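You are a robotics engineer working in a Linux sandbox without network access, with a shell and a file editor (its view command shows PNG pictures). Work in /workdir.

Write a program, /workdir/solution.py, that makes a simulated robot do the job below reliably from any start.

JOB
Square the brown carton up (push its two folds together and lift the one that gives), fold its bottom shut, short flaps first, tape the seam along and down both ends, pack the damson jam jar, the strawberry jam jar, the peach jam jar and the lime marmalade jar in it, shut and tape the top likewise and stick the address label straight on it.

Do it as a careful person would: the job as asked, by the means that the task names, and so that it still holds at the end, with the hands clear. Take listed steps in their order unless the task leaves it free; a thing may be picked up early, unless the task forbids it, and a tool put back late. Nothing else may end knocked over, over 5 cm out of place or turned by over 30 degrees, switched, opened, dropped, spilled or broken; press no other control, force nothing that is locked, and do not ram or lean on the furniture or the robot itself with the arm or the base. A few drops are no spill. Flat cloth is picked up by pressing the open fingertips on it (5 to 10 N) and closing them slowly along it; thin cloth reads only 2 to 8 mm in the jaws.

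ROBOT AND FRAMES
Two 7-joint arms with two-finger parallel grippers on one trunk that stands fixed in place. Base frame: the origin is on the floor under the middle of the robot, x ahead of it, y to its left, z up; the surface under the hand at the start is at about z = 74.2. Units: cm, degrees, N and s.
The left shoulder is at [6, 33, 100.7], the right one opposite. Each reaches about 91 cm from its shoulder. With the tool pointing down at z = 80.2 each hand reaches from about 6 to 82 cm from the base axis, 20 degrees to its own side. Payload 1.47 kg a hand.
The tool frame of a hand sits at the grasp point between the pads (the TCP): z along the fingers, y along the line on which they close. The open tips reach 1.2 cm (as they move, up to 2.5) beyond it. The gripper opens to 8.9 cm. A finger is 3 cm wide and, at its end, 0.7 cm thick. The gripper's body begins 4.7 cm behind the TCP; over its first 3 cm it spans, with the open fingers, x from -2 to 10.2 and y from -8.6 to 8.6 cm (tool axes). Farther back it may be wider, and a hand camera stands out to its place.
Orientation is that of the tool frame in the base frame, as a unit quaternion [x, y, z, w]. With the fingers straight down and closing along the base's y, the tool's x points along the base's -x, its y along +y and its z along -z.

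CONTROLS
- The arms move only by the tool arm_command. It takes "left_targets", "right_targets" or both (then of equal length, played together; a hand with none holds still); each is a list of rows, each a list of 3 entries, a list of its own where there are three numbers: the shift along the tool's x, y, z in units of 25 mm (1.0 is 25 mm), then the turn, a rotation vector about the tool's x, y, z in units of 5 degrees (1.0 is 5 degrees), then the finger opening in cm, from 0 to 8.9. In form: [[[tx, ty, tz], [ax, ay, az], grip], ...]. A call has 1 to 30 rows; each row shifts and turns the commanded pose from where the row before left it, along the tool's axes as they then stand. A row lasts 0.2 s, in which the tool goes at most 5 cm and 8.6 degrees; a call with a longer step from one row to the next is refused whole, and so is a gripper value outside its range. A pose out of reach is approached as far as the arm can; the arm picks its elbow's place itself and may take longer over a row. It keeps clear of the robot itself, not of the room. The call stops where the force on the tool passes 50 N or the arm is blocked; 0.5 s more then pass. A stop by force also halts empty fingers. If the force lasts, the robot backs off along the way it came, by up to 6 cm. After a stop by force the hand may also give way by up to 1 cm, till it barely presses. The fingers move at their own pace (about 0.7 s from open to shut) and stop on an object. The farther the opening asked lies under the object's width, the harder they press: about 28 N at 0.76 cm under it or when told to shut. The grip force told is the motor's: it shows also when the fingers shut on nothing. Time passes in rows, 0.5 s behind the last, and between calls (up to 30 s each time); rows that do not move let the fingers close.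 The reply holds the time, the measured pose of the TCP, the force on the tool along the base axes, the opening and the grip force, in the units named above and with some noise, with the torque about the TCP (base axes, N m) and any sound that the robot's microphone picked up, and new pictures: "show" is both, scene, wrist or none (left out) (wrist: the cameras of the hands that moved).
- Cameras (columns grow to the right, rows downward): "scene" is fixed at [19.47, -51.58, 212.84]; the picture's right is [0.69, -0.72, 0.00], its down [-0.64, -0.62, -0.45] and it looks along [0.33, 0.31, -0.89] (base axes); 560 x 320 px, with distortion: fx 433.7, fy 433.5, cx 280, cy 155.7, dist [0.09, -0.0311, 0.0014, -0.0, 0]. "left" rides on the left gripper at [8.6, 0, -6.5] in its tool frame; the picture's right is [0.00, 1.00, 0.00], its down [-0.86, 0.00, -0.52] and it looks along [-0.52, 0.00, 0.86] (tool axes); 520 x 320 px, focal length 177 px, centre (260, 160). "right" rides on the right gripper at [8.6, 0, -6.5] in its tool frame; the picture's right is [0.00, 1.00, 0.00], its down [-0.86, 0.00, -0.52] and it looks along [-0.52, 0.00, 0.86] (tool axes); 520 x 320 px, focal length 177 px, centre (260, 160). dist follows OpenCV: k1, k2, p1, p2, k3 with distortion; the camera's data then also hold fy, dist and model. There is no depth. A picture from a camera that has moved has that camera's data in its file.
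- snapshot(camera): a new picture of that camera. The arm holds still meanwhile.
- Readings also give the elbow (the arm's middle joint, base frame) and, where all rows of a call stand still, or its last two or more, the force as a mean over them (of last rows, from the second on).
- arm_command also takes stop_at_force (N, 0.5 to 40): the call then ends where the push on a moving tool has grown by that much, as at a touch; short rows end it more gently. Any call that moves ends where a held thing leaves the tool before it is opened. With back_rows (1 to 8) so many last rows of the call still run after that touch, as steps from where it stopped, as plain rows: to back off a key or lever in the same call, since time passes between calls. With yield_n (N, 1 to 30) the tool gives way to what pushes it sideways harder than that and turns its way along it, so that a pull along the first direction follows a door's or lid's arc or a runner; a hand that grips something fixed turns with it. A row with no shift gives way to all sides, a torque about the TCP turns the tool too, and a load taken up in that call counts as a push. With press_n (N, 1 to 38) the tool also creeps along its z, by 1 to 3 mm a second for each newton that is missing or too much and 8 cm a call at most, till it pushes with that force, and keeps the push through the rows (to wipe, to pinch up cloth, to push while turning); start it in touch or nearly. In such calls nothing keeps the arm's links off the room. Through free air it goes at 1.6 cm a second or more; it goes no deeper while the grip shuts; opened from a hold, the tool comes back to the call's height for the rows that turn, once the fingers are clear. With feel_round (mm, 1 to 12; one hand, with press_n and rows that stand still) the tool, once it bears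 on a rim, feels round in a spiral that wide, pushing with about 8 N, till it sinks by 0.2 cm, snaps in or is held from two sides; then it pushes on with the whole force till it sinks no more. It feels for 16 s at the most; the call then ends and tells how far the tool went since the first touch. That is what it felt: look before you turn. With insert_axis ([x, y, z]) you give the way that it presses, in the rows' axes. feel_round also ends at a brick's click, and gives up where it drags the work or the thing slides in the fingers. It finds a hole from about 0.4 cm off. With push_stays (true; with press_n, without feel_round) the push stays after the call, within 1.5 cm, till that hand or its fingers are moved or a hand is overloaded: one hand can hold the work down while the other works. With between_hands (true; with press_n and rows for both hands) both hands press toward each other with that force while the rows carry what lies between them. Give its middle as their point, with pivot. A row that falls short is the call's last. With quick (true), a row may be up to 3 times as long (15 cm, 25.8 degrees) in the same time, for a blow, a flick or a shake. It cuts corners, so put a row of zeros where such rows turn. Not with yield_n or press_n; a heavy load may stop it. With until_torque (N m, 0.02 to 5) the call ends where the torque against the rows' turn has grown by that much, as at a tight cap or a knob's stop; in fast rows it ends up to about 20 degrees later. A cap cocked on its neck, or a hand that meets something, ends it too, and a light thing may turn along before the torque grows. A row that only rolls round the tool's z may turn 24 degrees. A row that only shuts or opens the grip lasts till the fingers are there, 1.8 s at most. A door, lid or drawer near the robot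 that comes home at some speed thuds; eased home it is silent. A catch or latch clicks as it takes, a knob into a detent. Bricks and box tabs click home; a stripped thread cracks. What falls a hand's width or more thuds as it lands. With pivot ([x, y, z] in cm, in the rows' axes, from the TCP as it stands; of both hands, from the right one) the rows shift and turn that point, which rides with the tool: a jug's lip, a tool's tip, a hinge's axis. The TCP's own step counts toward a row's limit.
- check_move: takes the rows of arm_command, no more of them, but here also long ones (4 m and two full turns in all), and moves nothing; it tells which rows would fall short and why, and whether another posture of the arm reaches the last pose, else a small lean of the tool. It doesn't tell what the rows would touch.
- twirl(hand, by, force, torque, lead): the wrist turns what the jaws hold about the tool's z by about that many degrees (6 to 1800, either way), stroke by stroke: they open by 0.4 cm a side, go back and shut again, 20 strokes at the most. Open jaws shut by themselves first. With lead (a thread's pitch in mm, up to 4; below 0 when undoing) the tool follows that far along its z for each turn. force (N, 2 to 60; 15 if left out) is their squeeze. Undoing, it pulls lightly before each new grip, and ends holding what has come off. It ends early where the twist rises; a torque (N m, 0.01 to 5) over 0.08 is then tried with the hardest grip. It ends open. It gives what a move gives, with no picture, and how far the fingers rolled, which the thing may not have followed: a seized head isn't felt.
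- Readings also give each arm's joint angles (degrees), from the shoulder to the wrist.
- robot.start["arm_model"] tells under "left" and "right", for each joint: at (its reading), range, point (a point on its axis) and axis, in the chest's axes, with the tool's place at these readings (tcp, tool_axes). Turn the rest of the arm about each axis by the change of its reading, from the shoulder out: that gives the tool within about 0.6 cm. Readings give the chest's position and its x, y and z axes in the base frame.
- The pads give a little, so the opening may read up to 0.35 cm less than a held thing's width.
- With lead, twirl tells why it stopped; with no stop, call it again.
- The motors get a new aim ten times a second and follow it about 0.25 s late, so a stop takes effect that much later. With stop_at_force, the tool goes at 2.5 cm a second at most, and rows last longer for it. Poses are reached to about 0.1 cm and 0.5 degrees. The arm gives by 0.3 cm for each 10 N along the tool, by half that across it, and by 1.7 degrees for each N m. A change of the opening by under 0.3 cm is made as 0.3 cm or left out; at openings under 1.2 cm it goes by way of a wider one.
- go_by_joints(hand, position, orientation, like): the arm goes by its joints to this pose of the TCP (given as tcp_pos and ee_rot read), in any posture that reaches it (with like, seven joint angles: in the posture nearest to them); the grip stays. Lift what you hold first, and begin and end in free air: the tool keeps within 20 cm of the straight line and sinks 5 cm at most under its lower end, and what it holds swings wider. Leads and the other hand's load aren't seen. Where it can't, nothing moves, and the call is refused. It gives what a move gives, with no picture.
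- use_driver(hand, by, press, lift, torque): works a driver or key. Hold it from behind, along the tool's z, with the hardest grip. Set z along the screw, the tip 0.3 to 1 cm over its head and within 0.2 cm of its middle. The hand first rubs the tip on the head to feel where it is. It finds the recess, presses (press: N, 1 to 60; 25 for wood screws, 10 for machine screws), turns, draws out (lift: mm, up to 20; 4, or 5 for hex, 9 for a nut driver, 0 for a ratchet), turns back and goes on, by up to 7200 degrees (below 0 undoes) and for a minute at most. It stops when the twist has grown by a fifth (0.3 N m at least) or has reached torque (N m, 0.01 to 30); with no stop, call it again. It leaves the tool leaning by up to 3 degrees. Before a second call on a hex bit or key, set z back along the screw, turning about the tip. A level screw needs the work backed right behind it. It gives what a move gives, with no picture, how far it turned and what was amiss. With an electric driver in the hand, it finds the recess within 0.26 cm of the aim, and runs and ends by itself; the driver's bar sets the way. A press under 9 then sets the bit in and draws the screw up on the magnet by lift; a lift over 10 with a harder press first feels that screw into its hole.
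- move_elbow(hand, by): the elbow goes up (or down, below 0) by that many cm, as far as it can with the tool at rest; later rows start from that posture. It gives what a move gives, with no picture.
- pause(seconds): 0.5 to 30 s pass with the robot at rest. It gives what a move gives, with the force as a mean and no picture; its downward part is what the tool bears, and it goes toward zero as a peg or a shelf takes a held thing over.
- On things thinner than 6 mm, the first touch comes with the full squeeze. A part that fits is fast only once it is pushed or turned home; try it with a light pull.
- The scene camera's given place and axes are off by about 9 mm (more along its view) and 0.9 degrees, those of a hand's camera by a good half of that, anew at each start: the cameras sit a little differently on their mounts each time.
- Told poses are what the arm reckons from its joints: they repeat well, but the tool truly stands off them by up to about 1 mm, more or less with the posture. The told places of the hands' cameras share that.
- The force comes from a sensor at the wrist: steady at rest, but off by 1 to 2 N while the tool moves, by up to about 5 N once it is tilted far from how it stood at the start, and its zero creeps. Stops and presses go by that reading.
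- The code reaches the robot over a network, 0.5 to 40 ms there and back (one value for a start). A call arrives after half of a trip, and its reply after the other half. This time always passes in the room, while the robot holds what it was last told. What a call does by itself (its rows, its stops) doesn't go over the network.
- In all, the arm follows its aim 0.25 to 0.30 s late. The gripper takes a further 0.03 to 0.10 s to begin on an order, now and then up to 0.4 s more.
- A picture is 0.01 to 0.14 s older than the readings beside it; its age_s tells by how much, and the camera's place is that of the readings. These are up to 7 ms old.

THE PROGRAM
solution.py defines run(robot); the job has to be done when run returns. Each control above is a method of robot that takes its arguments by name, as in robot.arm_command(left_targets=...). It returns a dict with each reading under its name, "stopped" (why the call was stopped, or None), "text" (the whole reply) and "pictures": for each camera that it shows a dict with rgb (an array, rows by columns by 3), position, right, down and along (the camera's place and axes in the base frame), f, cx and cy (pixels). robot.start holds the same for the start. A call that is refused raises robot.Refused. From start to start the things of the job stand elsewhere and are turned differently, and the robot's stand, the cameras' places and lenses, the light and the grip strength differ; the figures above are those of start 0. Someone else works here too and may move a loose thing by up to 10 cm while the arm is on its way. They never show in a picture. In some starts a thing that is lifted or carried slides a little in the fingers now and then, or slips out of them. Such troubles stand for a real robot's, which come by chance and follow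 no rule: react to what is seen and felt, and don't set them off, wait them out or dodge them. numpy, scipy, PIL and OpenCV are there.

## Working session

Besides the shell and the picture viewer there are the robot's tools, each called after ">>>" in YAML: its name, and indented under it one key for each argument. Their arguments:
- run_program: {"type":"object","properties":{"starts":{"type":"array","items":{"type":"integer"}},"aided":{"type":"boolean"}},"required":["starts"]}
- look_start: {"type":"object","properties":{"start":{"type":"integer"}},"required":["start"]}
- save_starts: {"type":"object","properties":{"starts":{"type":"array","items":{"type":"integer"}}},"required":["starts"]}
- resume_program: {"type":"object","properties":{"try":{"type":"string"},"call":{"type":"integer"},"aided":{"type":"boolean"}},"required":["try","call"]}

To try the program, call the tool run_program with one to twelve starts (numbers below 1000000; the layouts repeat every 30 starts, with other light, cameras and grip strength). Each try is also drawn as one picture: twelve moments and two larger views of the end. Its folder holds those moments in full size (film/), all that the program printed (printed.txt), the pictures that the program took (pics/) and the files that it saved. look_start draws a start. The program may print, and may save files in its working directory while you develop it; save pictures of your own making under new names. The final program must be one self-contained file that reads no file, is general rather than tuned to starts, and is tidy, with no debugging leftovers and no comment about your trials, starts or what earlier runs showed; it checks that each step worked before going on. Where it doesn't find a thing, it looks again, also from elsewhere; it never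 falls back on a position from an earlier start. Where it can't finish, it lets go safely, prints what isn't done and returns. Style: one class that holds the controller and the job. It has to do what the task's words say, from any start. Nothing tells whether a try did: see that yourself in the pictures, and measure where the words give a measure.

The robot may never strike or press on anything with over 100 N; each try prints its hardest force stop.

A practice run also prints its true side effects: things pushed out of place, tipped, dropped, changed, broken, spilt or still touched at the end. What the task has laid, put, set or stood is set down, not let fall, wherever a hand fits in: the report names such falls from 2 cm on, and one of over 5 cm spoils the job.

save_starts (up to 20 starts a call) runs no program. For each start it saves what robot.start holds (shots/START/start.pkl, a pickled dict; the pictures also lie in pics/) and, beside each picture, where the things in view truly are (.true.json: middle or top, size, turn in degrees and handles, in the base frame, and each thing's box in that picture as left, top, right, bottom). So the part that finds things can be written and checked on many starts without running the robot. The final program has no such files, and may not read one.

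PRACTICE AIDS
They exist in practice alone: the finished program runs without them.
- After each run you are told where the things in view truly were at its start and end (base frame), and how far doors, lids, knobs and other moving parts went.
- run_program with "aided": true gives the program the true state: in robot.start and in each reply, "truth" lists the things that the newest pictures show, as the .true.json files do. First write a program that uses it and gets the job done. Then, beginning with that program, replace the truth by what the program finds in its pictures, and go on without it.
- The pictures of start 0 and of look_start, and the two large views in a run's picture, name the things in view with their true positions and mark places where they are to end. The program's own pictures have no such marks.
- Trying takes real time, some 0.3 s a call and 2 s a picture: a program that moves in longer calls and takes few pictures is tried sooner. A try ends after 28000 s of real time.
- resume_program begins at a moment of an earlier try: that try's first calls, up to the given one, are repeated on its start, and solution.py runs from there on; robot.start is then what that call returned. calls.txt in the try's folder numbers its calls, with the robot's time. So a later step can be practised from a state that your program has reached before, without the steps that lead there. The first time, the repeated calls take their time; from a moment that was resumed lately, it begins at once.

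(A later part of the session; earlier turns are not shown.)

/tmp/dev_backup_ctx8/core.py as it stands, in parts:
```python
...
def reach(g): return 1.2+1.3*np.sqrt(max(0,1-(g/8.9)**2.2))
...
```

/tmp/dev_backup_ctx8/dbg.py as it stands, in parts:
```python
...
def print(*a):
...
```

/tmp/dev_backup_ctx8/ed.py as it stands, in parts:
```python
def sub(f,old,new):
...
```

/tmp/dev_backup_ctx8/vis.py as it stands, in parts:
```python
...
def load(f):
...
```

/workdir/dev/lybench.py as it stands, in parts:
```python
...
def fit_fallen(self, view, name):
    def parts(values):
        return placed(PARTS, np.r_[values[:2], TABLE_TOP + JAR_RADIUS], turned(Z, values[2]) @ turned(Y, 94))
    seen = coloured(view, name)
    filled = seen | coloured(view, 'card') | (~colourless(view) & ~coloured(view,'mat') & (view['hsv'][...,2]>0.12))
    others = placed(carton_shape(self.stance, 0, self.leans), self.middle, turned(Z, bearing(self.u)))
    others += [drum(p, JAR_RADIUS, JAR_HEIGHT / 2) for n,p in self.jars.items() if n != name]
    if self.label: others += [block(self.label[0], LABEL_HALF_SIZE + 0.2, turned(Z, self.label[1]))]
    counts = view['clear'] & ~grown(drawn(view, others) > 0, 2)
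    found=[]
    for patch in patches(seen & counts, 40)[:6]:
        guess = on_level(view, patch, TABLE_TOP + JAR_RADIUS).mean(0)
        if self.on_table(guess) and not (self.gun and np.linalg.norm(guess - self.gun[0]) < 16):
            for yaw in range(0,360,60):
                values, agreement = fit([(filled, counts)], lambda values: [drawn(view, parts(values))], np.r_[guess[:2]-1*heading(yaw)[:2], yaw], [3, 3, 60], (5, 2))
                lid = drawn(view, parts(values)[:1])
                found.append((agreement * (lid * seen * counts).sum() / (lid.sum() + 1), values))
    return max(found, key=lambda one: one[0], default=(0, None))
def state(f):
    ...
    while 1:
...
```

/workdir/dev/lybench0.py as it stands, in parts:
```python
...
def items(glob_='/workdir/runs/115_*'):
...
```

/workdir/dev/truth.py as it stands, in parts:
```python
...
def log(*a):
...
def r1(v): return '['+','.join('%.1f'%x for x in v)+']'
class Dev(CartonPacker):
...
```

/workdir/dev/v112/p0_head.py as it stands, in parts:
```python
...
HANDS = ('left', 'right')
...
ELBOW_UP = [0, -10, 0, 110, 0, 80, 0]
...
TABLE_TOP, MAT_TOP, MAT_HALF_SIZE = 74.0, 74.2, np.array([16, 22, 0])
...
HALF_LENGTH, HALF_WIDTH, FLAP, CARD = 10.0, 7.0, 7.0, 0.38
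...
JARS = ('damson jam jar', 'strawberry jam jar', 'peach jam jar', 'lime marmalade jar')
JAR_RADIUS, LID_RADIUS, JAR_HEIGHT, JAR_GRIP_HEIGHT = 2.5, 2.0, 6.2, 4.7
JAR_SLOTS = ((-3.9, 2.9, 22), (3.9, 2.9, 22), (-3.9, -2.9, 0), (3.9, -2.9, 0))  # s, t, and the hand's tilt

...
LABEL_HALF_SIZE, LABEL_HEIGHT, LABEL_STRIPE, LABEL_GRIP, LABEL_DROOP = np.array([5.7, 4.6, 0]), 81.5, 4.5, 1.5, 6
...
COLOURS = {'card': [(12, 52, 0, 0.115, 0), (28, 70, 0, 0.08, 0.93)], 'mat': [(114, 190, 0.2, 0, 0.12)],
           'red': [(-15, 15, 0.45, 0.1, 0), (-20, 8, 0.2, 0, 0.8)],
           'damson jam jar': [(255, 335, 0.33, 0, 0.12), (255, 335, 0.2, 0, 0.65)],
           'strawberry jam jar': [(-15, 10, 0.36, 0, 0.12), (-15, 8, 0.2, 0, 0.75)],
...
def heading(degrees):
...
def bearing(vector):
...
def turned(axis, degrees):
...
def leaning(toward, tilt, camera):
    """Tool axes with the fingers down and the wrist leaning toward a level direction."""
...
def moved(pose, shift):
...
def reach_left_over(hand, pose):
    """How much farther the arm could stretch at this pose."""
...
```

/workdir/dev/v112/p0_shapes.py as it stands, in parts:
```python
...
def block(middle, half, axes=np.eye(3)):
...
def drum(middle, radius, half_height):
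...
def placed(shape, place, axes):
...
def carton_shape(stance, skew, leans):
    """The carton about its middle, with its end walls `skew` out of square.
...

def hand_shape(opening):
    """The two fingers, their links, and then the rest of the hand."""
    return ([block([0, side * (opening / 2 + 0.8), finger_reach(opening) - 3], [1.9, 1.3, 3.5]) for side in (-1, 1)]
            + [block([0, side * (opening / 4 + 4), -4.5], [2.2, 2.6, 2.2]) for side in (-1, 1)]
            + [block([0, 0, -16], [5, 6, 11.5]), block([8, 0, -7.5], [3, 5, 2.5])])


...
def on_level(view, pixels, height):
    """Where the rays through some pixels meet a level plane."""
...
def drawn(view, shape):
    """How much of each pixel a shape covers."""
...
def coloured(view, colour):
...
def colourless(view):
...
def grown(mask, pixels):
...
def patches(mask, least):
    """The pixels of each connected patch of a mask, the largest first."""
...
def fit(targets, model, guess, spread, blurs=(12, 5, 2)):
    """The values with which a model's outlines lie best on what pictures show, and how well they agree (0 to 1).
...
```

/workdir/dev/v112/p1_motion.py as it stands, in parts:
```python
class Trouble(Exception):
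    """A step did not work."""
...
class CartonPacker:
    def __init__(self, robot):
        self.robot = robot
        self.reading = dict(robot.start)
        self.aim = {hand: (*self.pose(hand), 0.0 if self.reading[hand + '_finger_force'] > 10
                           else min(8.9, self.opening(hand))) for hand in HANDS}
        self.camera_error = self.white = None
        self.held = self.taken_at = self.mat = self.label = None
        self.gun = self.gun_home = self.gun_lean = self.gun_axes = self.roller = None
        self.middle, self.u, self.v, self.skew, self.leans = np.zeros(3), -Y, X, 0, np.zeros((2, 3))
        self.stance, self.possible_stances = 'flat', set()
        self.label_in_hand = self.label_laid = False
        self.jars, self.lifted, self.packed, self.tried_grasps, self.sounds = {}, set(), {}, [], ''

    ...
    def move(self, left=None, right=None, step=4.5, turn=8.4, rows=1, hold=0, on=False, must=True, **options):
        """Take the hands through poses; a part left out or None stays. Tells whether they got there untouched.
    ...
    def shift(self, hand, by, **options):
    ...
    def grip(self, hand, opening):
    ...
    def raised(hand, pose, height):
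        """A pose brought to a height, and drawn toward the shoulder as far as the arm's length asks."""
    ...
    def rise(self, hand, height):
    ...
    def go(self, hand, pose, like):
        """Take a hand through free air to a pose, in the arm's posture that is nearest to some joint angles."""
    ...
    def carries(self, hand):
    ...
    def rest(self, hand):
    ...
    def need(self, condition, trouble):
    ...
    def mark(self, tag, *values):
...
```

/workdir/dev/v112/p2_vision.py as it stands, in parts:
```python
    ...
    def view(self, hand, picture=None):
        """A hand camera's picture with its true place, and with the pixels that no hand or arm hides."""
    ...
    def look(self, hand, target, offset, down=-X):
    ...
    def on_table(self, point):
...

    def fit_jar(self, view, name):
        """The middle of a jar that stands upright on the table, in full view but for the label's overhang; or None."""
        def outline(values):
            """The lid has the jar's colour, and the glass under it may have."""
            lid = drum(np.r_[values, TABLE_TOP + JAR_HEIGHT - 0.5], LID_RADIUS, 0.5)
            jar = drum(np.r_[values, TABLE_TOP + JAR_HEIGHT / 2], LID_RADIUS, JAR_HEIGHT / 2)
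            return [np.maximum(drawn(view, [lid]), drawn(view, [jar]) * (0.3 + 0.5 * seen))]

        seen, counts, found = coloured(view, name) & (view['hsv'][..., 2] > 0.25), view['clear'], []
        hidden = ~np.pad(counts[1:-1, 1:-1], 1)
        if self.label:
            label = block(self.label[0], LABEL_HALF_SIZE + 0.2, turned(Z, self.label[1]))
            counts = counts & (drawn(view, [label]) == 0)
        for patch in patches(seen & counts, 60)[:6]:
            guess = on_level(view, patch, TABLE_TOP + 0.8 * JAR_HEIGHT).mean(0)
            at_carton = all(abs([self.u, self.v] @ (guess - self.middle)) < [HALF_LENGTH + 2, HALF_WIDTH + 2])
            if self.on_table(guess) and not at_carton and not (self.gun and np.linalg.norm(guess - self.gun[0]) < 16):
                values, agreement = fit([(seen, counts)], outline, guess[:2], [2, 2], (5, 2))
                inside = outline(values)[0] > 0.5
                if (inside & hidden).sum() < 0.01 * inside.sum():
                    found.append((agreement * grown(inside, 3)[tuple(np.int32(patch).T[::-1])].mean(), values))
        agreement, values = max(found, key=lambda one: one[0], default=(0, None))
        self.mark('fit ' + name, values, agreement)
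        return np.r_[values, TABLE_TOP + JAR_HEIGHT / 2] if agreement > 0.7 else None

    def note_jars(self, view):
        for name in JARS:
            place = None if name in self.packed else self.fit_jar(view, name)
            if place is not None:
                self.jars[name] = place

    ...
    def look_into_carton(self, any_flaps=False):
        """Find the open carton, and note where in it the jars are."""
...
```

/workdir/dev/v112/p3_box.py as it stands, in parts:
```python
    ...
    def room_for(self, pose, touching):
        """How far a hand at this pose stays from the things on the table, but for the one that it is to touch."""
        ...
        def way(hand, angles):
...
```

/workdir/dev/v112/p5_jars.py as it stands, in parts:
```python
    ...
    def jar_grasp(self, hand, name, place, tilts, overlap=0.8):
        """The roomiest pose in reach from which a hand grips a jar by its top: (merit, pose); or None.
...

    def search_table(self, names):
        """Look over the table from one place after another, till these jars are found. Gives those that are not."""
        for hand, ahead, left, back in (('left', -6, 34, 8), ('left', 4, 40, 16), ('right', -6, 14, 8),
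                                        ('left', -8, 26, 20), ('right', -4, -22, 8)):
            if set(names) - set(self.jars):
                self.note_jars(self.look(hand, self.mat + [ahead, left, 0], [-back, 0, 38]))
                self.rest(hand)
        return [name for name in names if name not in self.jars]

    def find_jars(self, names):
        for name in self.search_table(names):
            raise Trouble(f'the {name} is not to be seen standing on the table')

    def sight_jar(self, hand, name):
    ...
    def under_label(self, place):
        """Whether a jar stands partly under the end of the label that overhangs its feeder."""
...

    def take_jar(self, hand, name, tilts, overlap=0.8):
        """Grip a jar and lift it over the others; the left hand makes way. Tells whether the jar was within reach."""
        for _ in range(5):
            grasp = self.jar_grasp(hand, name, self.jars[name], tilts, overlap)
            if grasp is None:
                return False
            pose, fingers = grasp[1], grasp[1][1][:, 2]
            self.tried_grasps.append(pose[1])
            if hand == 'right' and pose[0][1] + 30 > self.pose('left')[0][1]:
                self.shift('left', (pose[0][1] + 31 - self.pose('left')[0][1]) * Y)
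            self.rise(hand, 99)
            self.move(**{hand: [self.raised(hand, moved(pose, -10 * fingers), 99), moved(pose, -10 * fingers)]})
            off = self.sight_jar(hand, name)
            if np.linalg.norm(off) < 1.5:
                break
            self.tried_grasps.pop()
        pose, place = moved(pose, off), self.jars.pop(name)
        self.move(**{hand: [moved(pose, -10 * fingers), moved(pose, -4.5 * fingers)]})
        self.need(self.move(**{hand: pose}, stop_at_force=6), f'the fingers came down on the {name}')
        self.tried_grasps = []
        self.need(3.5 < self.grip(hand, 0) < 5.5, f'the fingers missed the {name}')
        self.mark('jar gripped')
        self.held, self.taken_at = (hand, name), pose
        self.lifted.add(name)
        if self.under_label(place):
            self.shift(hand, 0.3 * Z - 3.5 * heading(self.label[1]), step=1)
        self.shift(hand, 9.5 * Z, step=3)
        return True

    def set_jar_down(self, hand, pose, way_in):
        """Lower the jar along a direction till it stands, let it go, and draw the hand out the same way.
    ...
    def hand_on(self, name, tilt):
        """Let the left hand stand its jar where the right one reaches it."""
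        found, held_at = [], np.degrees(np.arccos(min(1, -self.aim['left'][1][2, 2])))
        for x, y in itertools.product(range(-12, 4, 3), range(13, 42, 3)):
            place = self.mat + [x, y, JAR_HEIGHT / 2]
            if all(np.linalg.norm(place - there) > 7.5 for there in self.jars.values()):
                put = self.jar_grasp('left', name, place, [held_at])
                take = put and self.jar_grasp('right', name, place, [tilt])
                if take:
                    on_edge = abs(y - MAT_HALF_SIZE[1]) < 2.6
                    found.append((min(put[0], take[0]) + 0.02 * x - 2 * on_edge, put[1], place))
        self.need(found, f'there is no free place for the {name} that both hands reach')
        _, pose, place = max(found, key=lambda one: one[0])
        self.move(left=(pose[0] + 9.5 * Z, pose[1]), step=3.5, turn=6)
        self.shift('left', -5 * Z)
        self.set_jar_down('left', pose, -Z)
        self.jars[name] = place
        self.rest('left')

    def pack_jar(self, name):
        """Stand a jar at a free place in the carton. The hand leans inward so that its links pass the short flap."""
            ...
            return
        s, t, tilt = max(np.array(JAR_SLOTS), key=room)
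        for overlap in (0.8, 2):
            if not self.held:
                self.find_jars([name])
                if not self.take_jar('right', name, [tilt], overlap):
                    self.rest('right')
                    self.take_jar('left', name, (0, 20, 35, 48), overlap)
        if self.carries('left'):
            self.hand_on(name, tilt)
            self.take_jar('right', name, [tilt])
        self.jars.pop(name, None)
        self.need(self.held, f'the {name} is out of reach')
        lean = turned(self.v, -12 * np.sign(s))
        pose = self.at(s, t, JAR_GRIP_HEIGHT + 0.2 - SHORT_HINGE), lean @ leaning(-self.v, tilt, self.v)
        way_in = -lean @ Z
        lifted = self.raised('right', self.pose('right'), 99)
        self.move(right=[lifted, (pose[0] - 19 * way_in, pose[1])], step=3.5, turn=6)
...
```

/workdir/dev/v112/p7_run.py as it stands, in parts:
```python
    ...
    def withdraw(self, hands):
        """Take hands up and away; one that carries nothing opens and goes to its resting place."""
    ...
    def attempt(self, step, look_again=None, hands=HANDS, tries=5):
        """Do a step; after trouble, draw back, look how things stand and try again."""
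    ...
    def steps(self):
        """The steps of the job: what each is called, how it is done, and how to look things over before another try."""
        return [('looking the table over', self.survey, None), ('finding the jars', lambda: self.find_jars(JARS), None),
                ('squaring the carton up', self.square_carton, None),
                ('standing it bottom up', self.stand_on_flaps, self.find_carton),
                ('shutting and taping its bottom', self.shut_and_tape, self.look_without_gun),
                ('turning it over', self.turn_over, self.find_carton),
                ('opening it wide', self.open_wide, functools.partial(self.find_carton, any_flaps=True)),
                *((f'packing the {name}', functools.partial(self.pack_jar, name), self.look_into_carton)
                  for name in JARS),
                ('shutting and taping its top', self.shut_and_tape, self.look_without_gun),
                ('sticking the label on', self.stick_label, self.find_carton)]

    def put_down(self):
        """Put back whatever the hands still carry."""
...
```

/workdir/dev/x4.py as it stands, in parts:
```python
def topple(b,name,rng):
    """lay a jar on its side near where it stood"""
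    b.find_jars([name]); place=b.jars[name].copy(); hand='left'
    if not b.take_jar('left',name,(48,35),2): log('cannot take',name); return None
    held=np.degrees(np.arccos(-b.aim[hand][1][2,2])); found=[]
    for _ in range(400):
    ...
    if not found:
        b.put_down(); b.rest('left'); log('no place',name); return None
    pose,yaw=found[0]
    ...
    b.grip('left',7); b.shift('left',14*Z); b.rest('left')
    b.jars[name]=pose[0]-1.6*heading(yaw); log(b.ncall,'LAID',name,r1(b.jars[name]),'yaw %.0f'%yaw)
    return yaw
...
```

View /workdir/v/a1.png

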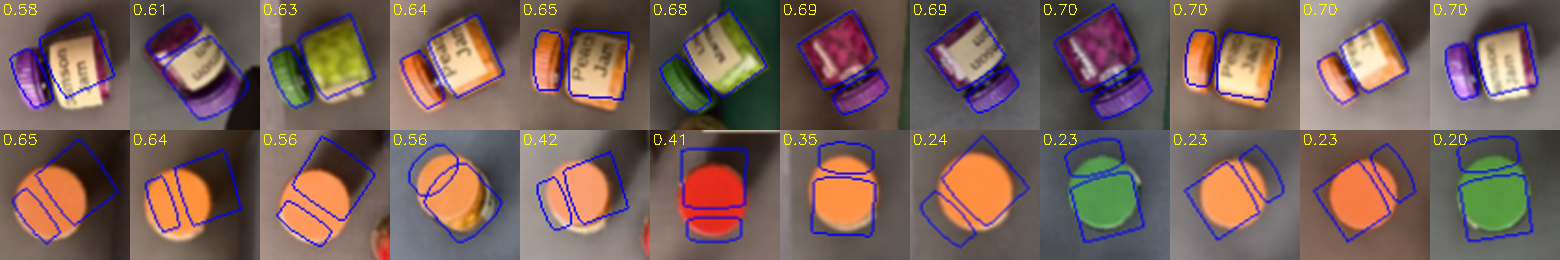

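```bash
cd /workdir && python3 - <<'E'
s=open('dev/lybench.py').read()
s=s.replace("filled = seen | coloured(view, 'card') | (~colourless(view) & ~coloured(view,'mat') & (view['hsv'][...,2]>0.12))","filled = binary_fill_holes(seen | coloured(view, 'card') | ((view['hsv'][..., 1] > 0.45) & (view['hsv'][..., 2] > 0.1) & ~coloured(view, 'mat')))")
open('dev/lybench.py','w').write(s)
E
python3 dev/lybench.py top; cp v/a.png v/a1.png;  python3 dev/lybench.py search | head -3
```

```text
lying 40 [0.57 0.67 0.67 0.69 0.69 0.7  0.71 0.71 0.72 0.74 0.74 0.75 0.75 0.76 0.76 0.77 0.77 0.78 0.78 0.79 0.8  0.8  0.8  0.81 0.81 0.82 0.82 0.83 0.83 0.83 0.83 0.83 0.83 0.83 0.83 0.84 0.86 0.86 0.87
 0.88] time 1.0
 upright fit [0.23 0.62 0.38 0.48 0.46 0.78 0.64 0.35 0.45 0.49 0.47 0.73 0.47 0.79 0.67 0.54 0.78 0.4  0.55 0.76 0.64 0.77 0.73 0.51 0.51 0.67 0.77 0.66 0.49 0.52 0.37 0.49 0.68 0.48 0.47 0.68 0.53 0.51 0.61
 0.52]
 pos [0.2  0.3  0.2  0.08 0.08 0.12 0.2  0.41 0.06 0.31 0.08 0.17 0.01 0.14 0.13 0.2  0.16 0.09 0.03 0.23 0.05 0.04 0.04 0.1  0.16 0.07 0.03 0.15 0.   0.11 0.05 0.   0.01 0.31 0.03 0.18 0.15 0.21 0.22
 0.25]
 yaw [2, 2, 0, 0, 1, 0, 0, -176, -1, -1, 1, 3, 0, 2, -4, -3, 0, -5, 2, 1, -3, -2, 0, 0, 0, -2, -1, -1, 0, 0, 2, 0, -1, 0, 2, 0, 1, 1, 6, 5]
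upright 46 [0.04 0.05 0.06 0.07 0.07 0.08 0.08 0.09 0.09 0.09 0.1  0.1  0.11 0.11 0.11 0.11 0.11 0.11 0.11 0.12 0.12 0.12 0.13 0.13 0.13 0.14 0.14 0.14 0.15 0.15 0.16 0.17 0.17 0.17 0.17 0.18 0.19 0.21 0.21
 0.21 0.24 0.36 0.42 0.54 0.59 0.61] time 0.6
 upright fit [0.93 0.96 0.9  0.96 0.93 0.93 0.9  0.91 0.93 0.89 0.93 0.93 0.92 0.92 0.87 0.89 0.94 0.91 0.9  0.86 0.86 0.9  0.88 0.87 0.9  0.86 0.92 0.86 0.87 0.85 0.88 0.81 0.91 0.87 0.9  0.83 0.91 0.8  0.83
 0.91 0.78 0.81 0.87 0.88 0.81 0.83]
lying 80 [0.43 0.53 0.54 0.58 0.59 0.6  0.6  0.61 0.61 0.64 0.66 0.66 0.66 0.67 0.67 0.68 0.68 0.69 0.69 0.7  0.71 0.71 0.72 0.72 0.74 0.74 0.74 0.75 0.75 0.75 0.75 0.75 0.75 0.75 0.75 0.76 0.76 0.76 0.76
 0.76 0.77 0.77 0.77 0.78 0.78 0.78 0.79 0.79 0.79 0.79 0.79 0.79 0.8  0.81 0.82 0.82 0.82 0.82 0.83 0.83 0.84 0.84 0.84 0.85 0.85 0.86 0.86 0.86 0.86 0.87 0.87 0.87 0.87 0.87 0.87 0.88 0.88 0.88
 0.89 0.91] time 0.8
```

View /workdir/v/a1.png

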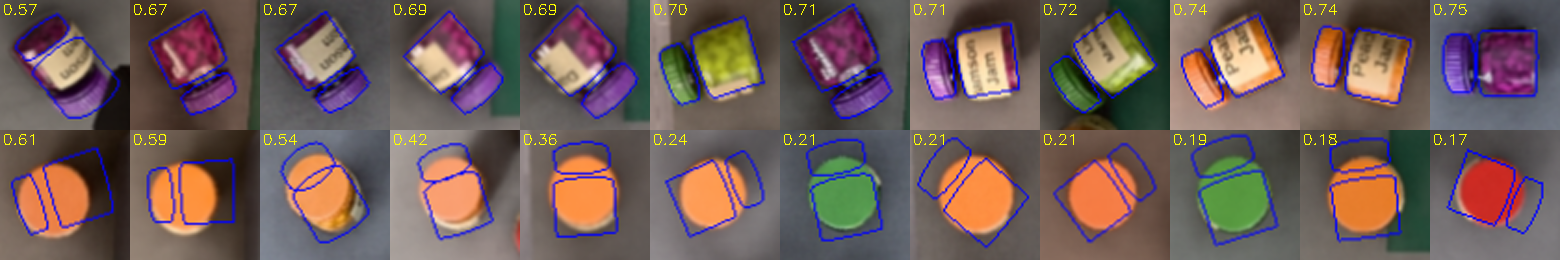

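```bash
cd /workdir && python3 - <<'E'
s=open('dev/lybench.py').read()
s=s.replace("filled = binary_fill_holes(seen | coloured(view, 'card') | ((view['hsv'][..., 1] > 0.45) & (view['hsv'][..., 2] > 0.1) & ~coloured(view, 'mat')))","filled = binary_fill_holes(seen | coloured(view, 'card') | coloured(view, 'dark jam'))")
s=s.replace("PARTS=[","COLOURS['dark jam']=[(-60, 10, 0.35, 0, 0.06)]\nPARTS=[")
open('dev/lybench.py','w').write(s)
E
python3 dev/lybench.py top; cp v/a.png v/a1.png;  python3 dev/lybench.py search | head -3
```

```text
lying 40 [0.66 0.67 0.68 0.69 0.69 0.71 0.72 0.72 0.74 0.74 0.75 0.76 0.76 0.77 0.77 0.78 0.78 0.79 0.8  0.8  0.81 0.81 0.81 0.81 0.82 0.82 0.83 0.83 0.83 0.83 0.83 0.83 0.83 0.83 0.84 0.84 0.86 0.86 0.86
 0.88] time 0.9
 upright fit [0.23 0.38 0.78 0.62 0.48 0.45 0.46 0.64 0.49 0.35 0.47 0.47 0.67 0.54 0.73 0.79 0.55 0.78 0.76 0.64 0.77 0.51 0.73 0.51 0.67 0.49 0.66 0.49 0.52 0.77 0.37 0.4  0.47 0.68 0.48 0.68 0.53 0.51 0.61
 0.52]
 pos [0.15 0.29 0.2  0.07 0.11 0.12 0.2  0.34 0.05 0.31 0.08 0.17 0.02 0.13 0.12 0.19 0.11 0.12 0.08 0.24 0.07 0.08 0.03 0.07 0.16 0.06 0.03 0.11 0.   0.11 0.02 0.06 0.02 0.29 0.03 0.16 0.15 0.2  0.16
 0.18]
 yaw [3, 2, 0, 0, 1, 0, 0, -175, -2, -2, 1, 3, 0, 2, -2, -5, -1, -3, 1, 0, -2, 0, 0, 0, 0, -2, 0, -1, 0, 0, 1, 1, -1, -1, 2, 1, 1, 0, 4, 1]
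upright 46 [0.04 0.05 0.06 0.07 0.07 0.08 0.08 0.09 0.09 0.09 0.1  0.1  0.11 0.11 0.11 0.11 0.11 0.11 0.12 0.12 0.12 0.12 0.12 0.13 0.13 0.13 0.14 0.14 0.14 0.14 0.15 0.17 0.17 0.17 0.18 0.18 0.19 0.21 0.21
 0.21 0.24 0.34 0.36 0.42 0.42 0.54] time 0.5
 upright fit [0.93 0.96 0.9  0.96 0.93 0.93 0.9  0.91 0.93 0.89 0.93 0.93 0.92 0.92 0.87 0.91 0.94 0.9  0.9  0.86 0.89 0.9  0.86 0.88 0.88 0.92 0.87 0.86 0.86 0.87 0.85 0.81 0.91 0.87 0.83 0.9  0.91 0.8  0.83
 0.91 0.78 0.81 0.81 0.87 0.83 0.88]
lying 80 [0.47 0.54 0.54 0.55 0.59 0.59 0.63 0.64 0.66 0.66 0.67 0.67 0.68 0.68 0.68 0.69 0.69 0.7  0.71 0.72 0.72 0.73 0.73 0.73 0.74 0.74 0.74 0.75 0.75 0.75 0.76 0.76 0.76 0.76 0.76 0.76 0.77 0.78 0.78
 0.78 0.78 0.79 0.79 0.79 0.79 0.79 0.79 0.79 0.79 0.8  0.8  0.8  0.8  0.81 0.82 0.82 0.82 0.83 0.83 0.83 0.83 0.84 0.84 0.85 0.85 0.85 0.85 0.85 0.86 0.86 0.87 0.87 0.88 0.88 0.88 0.89 0.89 0.89
 0.91 0.92] time 0.7
```

View /workdir/v/a1.png

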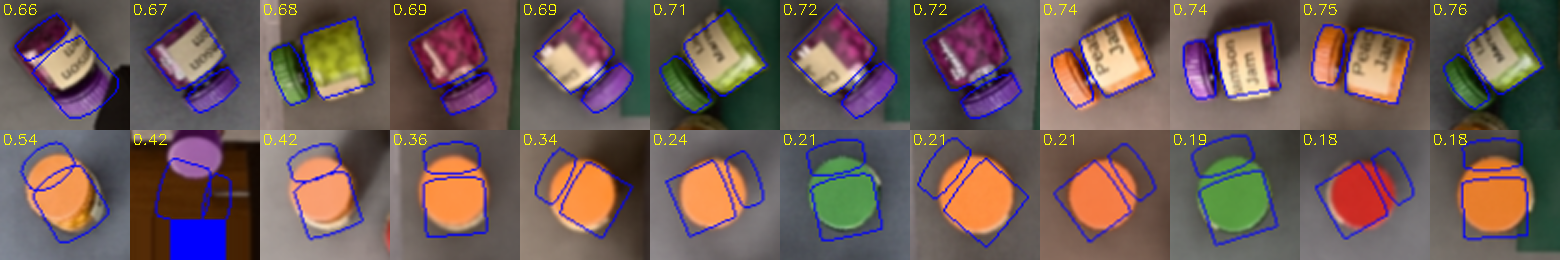

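```bash
cd /workdir && cat dev/ed.py dev/b.sh && python3 - <<'E'
exec(open('/workdir/dev/ed.py').read())
sub('p0_head.py',"""           'red': [(-15, 15, 0.45, 0.1, 0), (-20, 8, 0.2, 0, 0.8)],
""","""           'red': [(-15, 15, 0.45, 0.1, 0), (-20, 8, 0.2, 0, 0.8)], 'dark jam': [(-60, 10, 0.35, 0, 0.06)],
""")
sub('p0_head.py',"""JAR_SLOTS =""","""FALLEN_TILT = 94  # a jar on its side rests on its body and on its narrower lid
JAR_SLOTS =""")
sub('p0_shapes.py',"""def hand_shape(opening):""",'''def fallen_jar_shape(x, y, yaw):
    """The lid and the filled body of a jar that lies on the table with its lid toward a direction."""
    return placed([drum(2.5 * Z, LID_RADIUS, 0.6), drum(-1.1 * Z, 2.25, 1.85)],
                  [x, y, TABLE_TOP + JAR_RADIUS], turned(Z, yaw) @ turned(Y, FALLEN_TILT))


def hand_shape(opening):''')
sub('p1_motion.py',"self.held = self.taken_at = self.mat = self.label = None","self.held = self.held_tilt = self.taken_at = self.mat = self.label = None")
sub('p2_vision.py','''    def fit_jar(self, view, name):
''','''    def may_be_jar(self, place):
        """Whether a place is on the table and clear of the carton and the tape gun, whose colours are like a jar's."""
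        at_carton = all(abs([self.u, self.v] @ (place - self.middle)) < [HALF_LENGTH + 2, HALF_WIDTH + 2])
        return self.on_table(place) and not at_carton and not (self.gun and np.linalg.norm(place - self.gun[0]) < 16)

    def label_shape(self):
        return [block(self.label[0], LABEL_HALF_SIZE + 0.2, turned(Z, self.label[1]))] if self.label else []

    def fit_jar(self, view, name):
''')
sub('p2_vision.py','''        seen, counts, found = coloured(view, name) & (view['hsv'][..., 2] > 0.25), view['clear'], []
        hidden = ~np.pad(counts[1:-1, 1:-1], 1)
        if self.label:
            label = block(self.label[0], LABEL_HALF_SIZE + 0.2, turned(Z, self.label[1]))
            counts = counts & (drawn(view, [label]) == 0)
        for patch in patches(seen & counts, 60)[:6]:
            guess = on_level(view, patch, TABLE_TOP + 0.8 * JAR_HEIGHT).mean(0)
            at_carton = all(abs([self.u, self.v] @ (guess - self.middle)) < [HALF_LENGTH + 2, HALF_WIDTH + 2])
            if self.on_table(guess) and not at_carton and not (self.gun and np.linalg.norm(guess - self.gun[0]) < 16):
''','''        seen, found = coloured(view, name) & (view['hsv'][..., 2] > 0.25), []
        counts, hidden = view['clear'] & (drawn(view, self.label_shape()) == 0), ~np.pad(view['clear'][1:-1, 1:-1], 1)
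        for patch in patches(seen & counts, 60)[:6]:
            guess = on_level(view, patch, TABLE_TOP + 0.8 * JAR_HEIGHT).mean(0)
            if self.may_be_jar(guess):
''')
sub('p2_vision.py','''    def note_jars(self, view):
''','''    def fit_fallen_jar(self, view, name):
        """The middle of a jar that lies on its side, and the direction of its lid; or None.

        Only a view from straight above tells it surely from an upright one.
        """
        def outline(values):
            return [drawn(view, fallen_jar_shape(*values))]

        others = [drum(place, JAR_RADIUS, JAR_HEIGHT / 2) for other, place in self.jars.items() if other != name]
        others += placed(carton_shape(self.stance, 0, self.leans), self.middle, turned(Z, bearing(self.u)))
        counts = view['clear'] & ~grown(drawn(view, others + self.label_shape()) > 0, 2)
        seen, found = coloured(view, name) & counts, []
        filled = binary_fill_holes(seen | coloured(view, 'card') | coloured(view, 'dark jam'))
        guesses = [on_level(view, patch, TABLE_TOP + JAR_RADIUS).mean(0) for patch in patches(seen, 40)[:6]]
        for guess, yaw in itertools.product(filter(self.may_be_jar, guesses), range(0, 360, 60)):
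            values, agreement = fit([(filled, counts)], outline, np.r_[(guess - heading(yaw))[:2], yaw], [3, 3, 60],
                                    (5, 2))
            lid = drawn(view, fallen_jar_shape(*values)[:1])
            found.append((agreement * (lid * seen).sum() / (lid.sum() + 1), values))
        agreement, values = max(found, key=lambda one: one[0], default=(0, None))
        self.mark('fit fallen ' + name, values, agreement)
        return (np.r_[values[:2], TABLE_TOP + JAR_HEIGHT / 2], values[2]) if agreement > 0.55 else None

    def note_jars(self, view):
''')
sub('p5_jars.py','''    def search_table(self, names):
        """Look over the table from one place after another, till these jars are found. Gives those that are not."""
        for hand, ahead, left, back in (('left', -6, 34, 8), ('left', 4, 40, 16), ('right', -6, 14, 8),
                                        ('left', -8, 26, 20), ('right', -4, -22, 8)):
            if set(names) - set(self.jars):
                self.note_jars(self.look(hand, self.mat + [ahead, left, 0], [-back, 0, 38]))
                self.rest(hand)
        return [name for name in names if name not in self.jars]

    def find_jars(self, names):
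        for name in self.search_table(names):
            raise Trouble(f'the {name} is not to be seen standing on the table')
''','''    def search_table(self, names, fallen_too=False):
        """Look over the table from one place after another, till these jars are found. Gives those that are not."""
        for hand, ahead, left, back in (('left', -6, 34, 8), ('left', 4, 40, 16), ('right', -6, 14, 8),
                                        ('left', -8, 26, 20), ('right', -4, -22, 8)):
            if set(names) - set(self.jars):
                view = self.look(hand, self.mat + [ahead, left, 0], [-back, 0, 38])
                self.note_jars(view)
                for name in set(names) - set(self.jars) if fallen_too else ():
                    fallen = self.fit_fallen_jar(view, name)
                    if fallen:
                        self.jars[name] = fallen[0]
                self.rest(hand)
        return [name for name in names if name not in self.jars]

    def find_jars(self, names, fallen_too=False):
        for name in self.search_table(names, fallen_too):
            raise Trouble(f'the {name} is not to be seen on the table')
''')
sub('p5_jars.py','''    def take_jar(self, hand, name, tilts, overlap=0.8):
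        """Grip a jar and lift it over the others; the left hand makes way. Tells whether the jar was within reach."""
''','''    def make_way(self, hand, pose):
        """Move the left hand aside, if it is the right one that is to go to a pose near it."""
        if hand == 'right' and pose[0][1] + 30 > self.pose('left')[0][1]:
            self.shift('left', (pose[0][1] + 31 - self.pose('left')[0][1]) * Y)

    def lift_jar(self, hand, name, pose, axis):
        """Go the last way to a pose, grip the jar whose lid is toward `axis`, and lift it over the others."""
        place = self.jars.pop(name)
        self.need(self.move(**{hand: pose}, stop_at_force=6), f'the fingers came down on the {name}')
        self.tried_grasps = []
        self.need(3.5 < self.grip(hand, 0) < 5.5, f'the fingers missed the {name}')
        self.mark('jar gripped')
        self.held, self.taken_at = (hand, name), pose
        self.held_tilt = np.degrees(np.arccos(min(1, -axis @ pose[1][:, 2])))
        self.lifted.add(name)
        if self.under_label(place):
            self.shift(hand, 0.3 * Z - 3.5 * heading(self.label[1]), step=1)
        self.shift(hand, 9.5 * Z, step=3)

    def take_jar(self, hand, name, tilts, overlap=0.8):
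        """Pick up a standing jar by its top. Tells whether the jar was within reach."""
''')
sub('p5_jars.py','''            if hand == 'right' and pose[0][1] + 30 > self.pose('left')[0][1]:
                self.shift('left', (pose[0][1] + 31 - self.pose('left')[0][1]) * Y)
            self.rise(hand, 99)
''','''            self.make_way(hand, pose)
            self.rise(hand, 99)
''')
sub('p5_jars.py','''        pose, place = moved(pose, off), self.jars.pop(name)
        self.move(**{hand: [moved(pose, -10 * fingers), moved(pose, -4.5 * fingers)]})
        self.need(self.move(**{hand: pose}, stop_at_force=6), f'the fingers came down on the {name}')
        self.tried_grasps = []
        self.need(3.5 < self.grip(hand, 0) < 5.5, f'the fingers missed the {name}')
        self.mark('jar gripped')
        self.held, self.taken_at = (hand, name), pose
        self.lifted.add(name)
        if self.under_label(place):
            self.shift(hand, 0.3 * Z - 3.5 * heading(self.label[1]), step=1)
        self.shift(hand, 9.5 * Z, step=3)
        return True
''','''        pose = moved(pose, off)
        self.move(**{hand: [moved(pose, -10 * fingers), moved(pose, -4.5 * fingers)]})
        self.lift_jar(hand, name, pose, Z)
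        return True

    def take_fallen_jar(self, name, place, yaw):
        """Pick up a lying jar across its body. The hand leans toward the lid, so that it can stand the jar up."""
        found, lid = [], heading(yaw)
        for hand, lean in itertools.product(HANDS, (30, 15, 0)):
            pose = place + 0.8 * lid - 0.1 * Z, leaning(lid, lean, lid), 7.2
            spare = min(reach_left_over(hand, moved(pose, height * Z)) for height in (0, 12))
            room = min(self.room_for(moved(pose, height * Z), name) for height in (0, 4, 8))
            if spare > 2.5 and room > -2:
                failed = sum(np.trace(pose[1].T @ axes) > 2.98 for axes in self.tried_grasps)
                found.append((min(room, 0.5) + lean / 15 + min(spare, 20) / 100 - 1.5 * failed, hand, pose))
        self.need(found, f'the {name} lies where no hand gets at it')
        _, hand, pose = max(found, key=lambda one: one[0])
        self.mark('fallen grasp', hand, *[np.round(f[0], 1) for f in found])
        self.tried_grasps.append(pose[1])
        self.make_way(hand, pose)
        self.go(hand, self.raised(hand, pose, 102), ELBOW_UP)
        self.move(**{hand: [moved(pose, 12 * Z), moved(pose, 5.5 * Z)]})
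        self.lift_jar(hand, name, pose, turned(Z, yaw) @ turned(Y, FALLEN_TILT) @ Z)

    def recover_jar(self, name):
        """Look whether a jar is in the carton or on the table, and pick it up if it has fallen over."""
        self.look_into_carton()
        if name in self.packed or self.held:
            return
        self.rest('right')
        self.find_jars([name], fallen_too=True)
        hand = 'left' if self.jars[name][1] > 0 else 'right'
        view = self.look(hand, self.jars.pop(name), 27 * Z)
        self.rest(hand)
        fallen = self.fit_fallen_jar(view, name)
        if fallen:
            self.jars[name] = fallen[0]
            self.take_fallen_jar(name, *fallen)
        else:
            self.note_jars(view)
''')
sub('p5_jars.py','''        """Let the left hand stand its jar where the right one reaches it."""
        found, held_at = [], np.degrees(np.arccos(min(1, -self.aim['left'][1][2, 2])))
''','''        """Stand the jar that a hand holds where the right hand can take it at a tilt."""
        found, hand = [], self.held[0]
''')
sub('p5_jars.py','''self.jar_grasp('left', name, place, [held_at])''','''self.jar_grasp(hand, name, place, [min(self.held_tilt, 68)])''')
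sub('p5_jars.py','''        self.move(left=(pose[0] + 9.5 * Z, pose[1]), step=3.5, turn=6)
        self.shift('left', -5 * Z)
        self.set_jar_down('left', pose, -Z)
        self.jars[name] = place
        self.rest('left')
''','''        self.make_way(hand, pose)
        if self.held_tilt > 55:
            self.go(hand, self.raised(hand, pose, 102), ELBOW_UP)
        self.move(**{hand: (pose[0] + 9.5 * Z, pose[1])}, step=3.5, turn=6)
        self.shift(hand, -5 * Z)
        self.set_jar_down(hand, pose, -Z)
        self.jars[name] = place
        self.rest(hand)
''')
sub('p5_jars.py',"""        if self.carries('left'):
            self.hand_on""","""        if self.held and (self.carries('left') or abs(self.held_tilt - tilt) > 5):
            self.hand_on""")
sub('p7_run.py',"""                *((f'packing the {name}', functools.partial(self.pack_jar, name), self.look_into_carton)
                  for name in JARS),""","""                *((f'packing the {name}', functools.partial(self.pack_jar, name),
                   functools.partial(self.recover_jar, name)) for name in JARS),""")
E
cat dev/x1.py; python3 -c "
import pickle,glob
s=pickle.load(open(glob.glob('/workdir/shots/*/start.pkl')[0],'rb')); print(s['arm_model']['left']['range'])"
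```

```text
def sub(f,old,new):
    f='/workdir/dev/'+f; s=open(f).read(); assert s.count(old)==1,(f,s.count(old),old); open(f,'w').write(s.replace(old,new))
def between(f,first,last,new):
    """replace from the text `first` up to (not including) the text `last` (None: end)"""
    f='/workdir/dev/'+f; s=open(f).read(); a=s.index(first); b=len(s) if last is None else s.index(last,a+1); open(f,'w').write(s[:a]+new+s[b:])
#!/bin/bash
cd /workdir; cat dev/p[0-9]_*.py dev/truth.py "$@" > solution.py; python3 -m py_compile solution.py
def run(robot):
    b=Dev(robot); b.peek=('released','down','short released','shut','cut','swivelled','splayed','jar down','laid','let go')
    b.do_job(); b.state()
[[-175.0, 175.0], [-116.0, 118.0], [-175.0, 175.0], [-3.0, 181.0], [-175.0, 175.0], [-95.0, 178.0], [-175.0, 175.0]]
```

```bash
cd /workdir && sed -i 's/pose = place + 0.8 \* lid - 0.1 \* Z, leaning/pose = place + 0.8 * lid + 0.3 * Z, leaning/' dev/p5_jars.py && cat > dev/x5.py <<'E'
def spill(b,name,rng):
    """practice only: take a jar, tip it and let it go just above the table"""
    b.find_jars([name]); place=b.jars[name].copy(); b.rest('right')
    if not b.take_jar('left',name,(48,35),2): log('cannot take',name); return
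    for _ in range(600):
        p=place+np.r_[rng.uniform(-6,6,2),0]; yaw=rng.uniform(-180,180); p[2]=TABLE_TOP+4.2
        pose=p,leaning(heading(yaw),14,heading(yaw)),5.8; end=p+1*heading(yaw)
        if -13<end[0]-b.mat[0]<14 and end[1]<b.mat[1]+50 and min(reach_left_over('left',pose),reach_left_over('left',moved(pose,14*Z)))>3 and all(np.linalg.norm(end-q)>7 for q in b.jars.values()) and not b.under_label(end+[2,0,0]) and b.room_for(pose,name)>-0.3: break
    else:
        b.put_down(); b.rest('left'); log('no place',name); return
    b.go('left',b.raised('left',pose,102),ELBOW_UP); b.move(left=[moved(pose[:2],12*Z),moved(pose[:2],3*Z)])
    b.move(left=moved(pose[:2],-1*Z),stop_at_force=3); b.held=None
    b.grip('left',7); b.shift('left',14*Z); log(b.ncall,'SPILT',name,r1(p),'yaw %.0f'%yaw)
def run(robot):
    b=Dev(robot); b.peek=('jar down',)
    for step in b.steps()[:7]:
        b.attempt(*step[1:]); b.mark('DONE '+step[0])
    rng=np.random.default_rng(int(abs(b.mat[0]*1e4)))
    for name in JARS:
        first=[1]
        def step():
            if first:
                first.pop(); spill(b,name,rng); raise Trouble('spilt on purpose')
            b.pack_jar(name)
        try: b.attempt(step,functools.partial(b.recover_jar,name)); log(b.ncall,'PACKED',name)
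        except Trouble as e:
            log(b.ncall,'FAILED',name,e)
            try: b.put_down(); b.withdraw(HANDS); b.look_into_carton()
            except Trouble as e: log('worse',e)
    b.withdraw(HANDS); b.state()
E
dev/b.sh dev/x5.py
```

```text
(no output)
```

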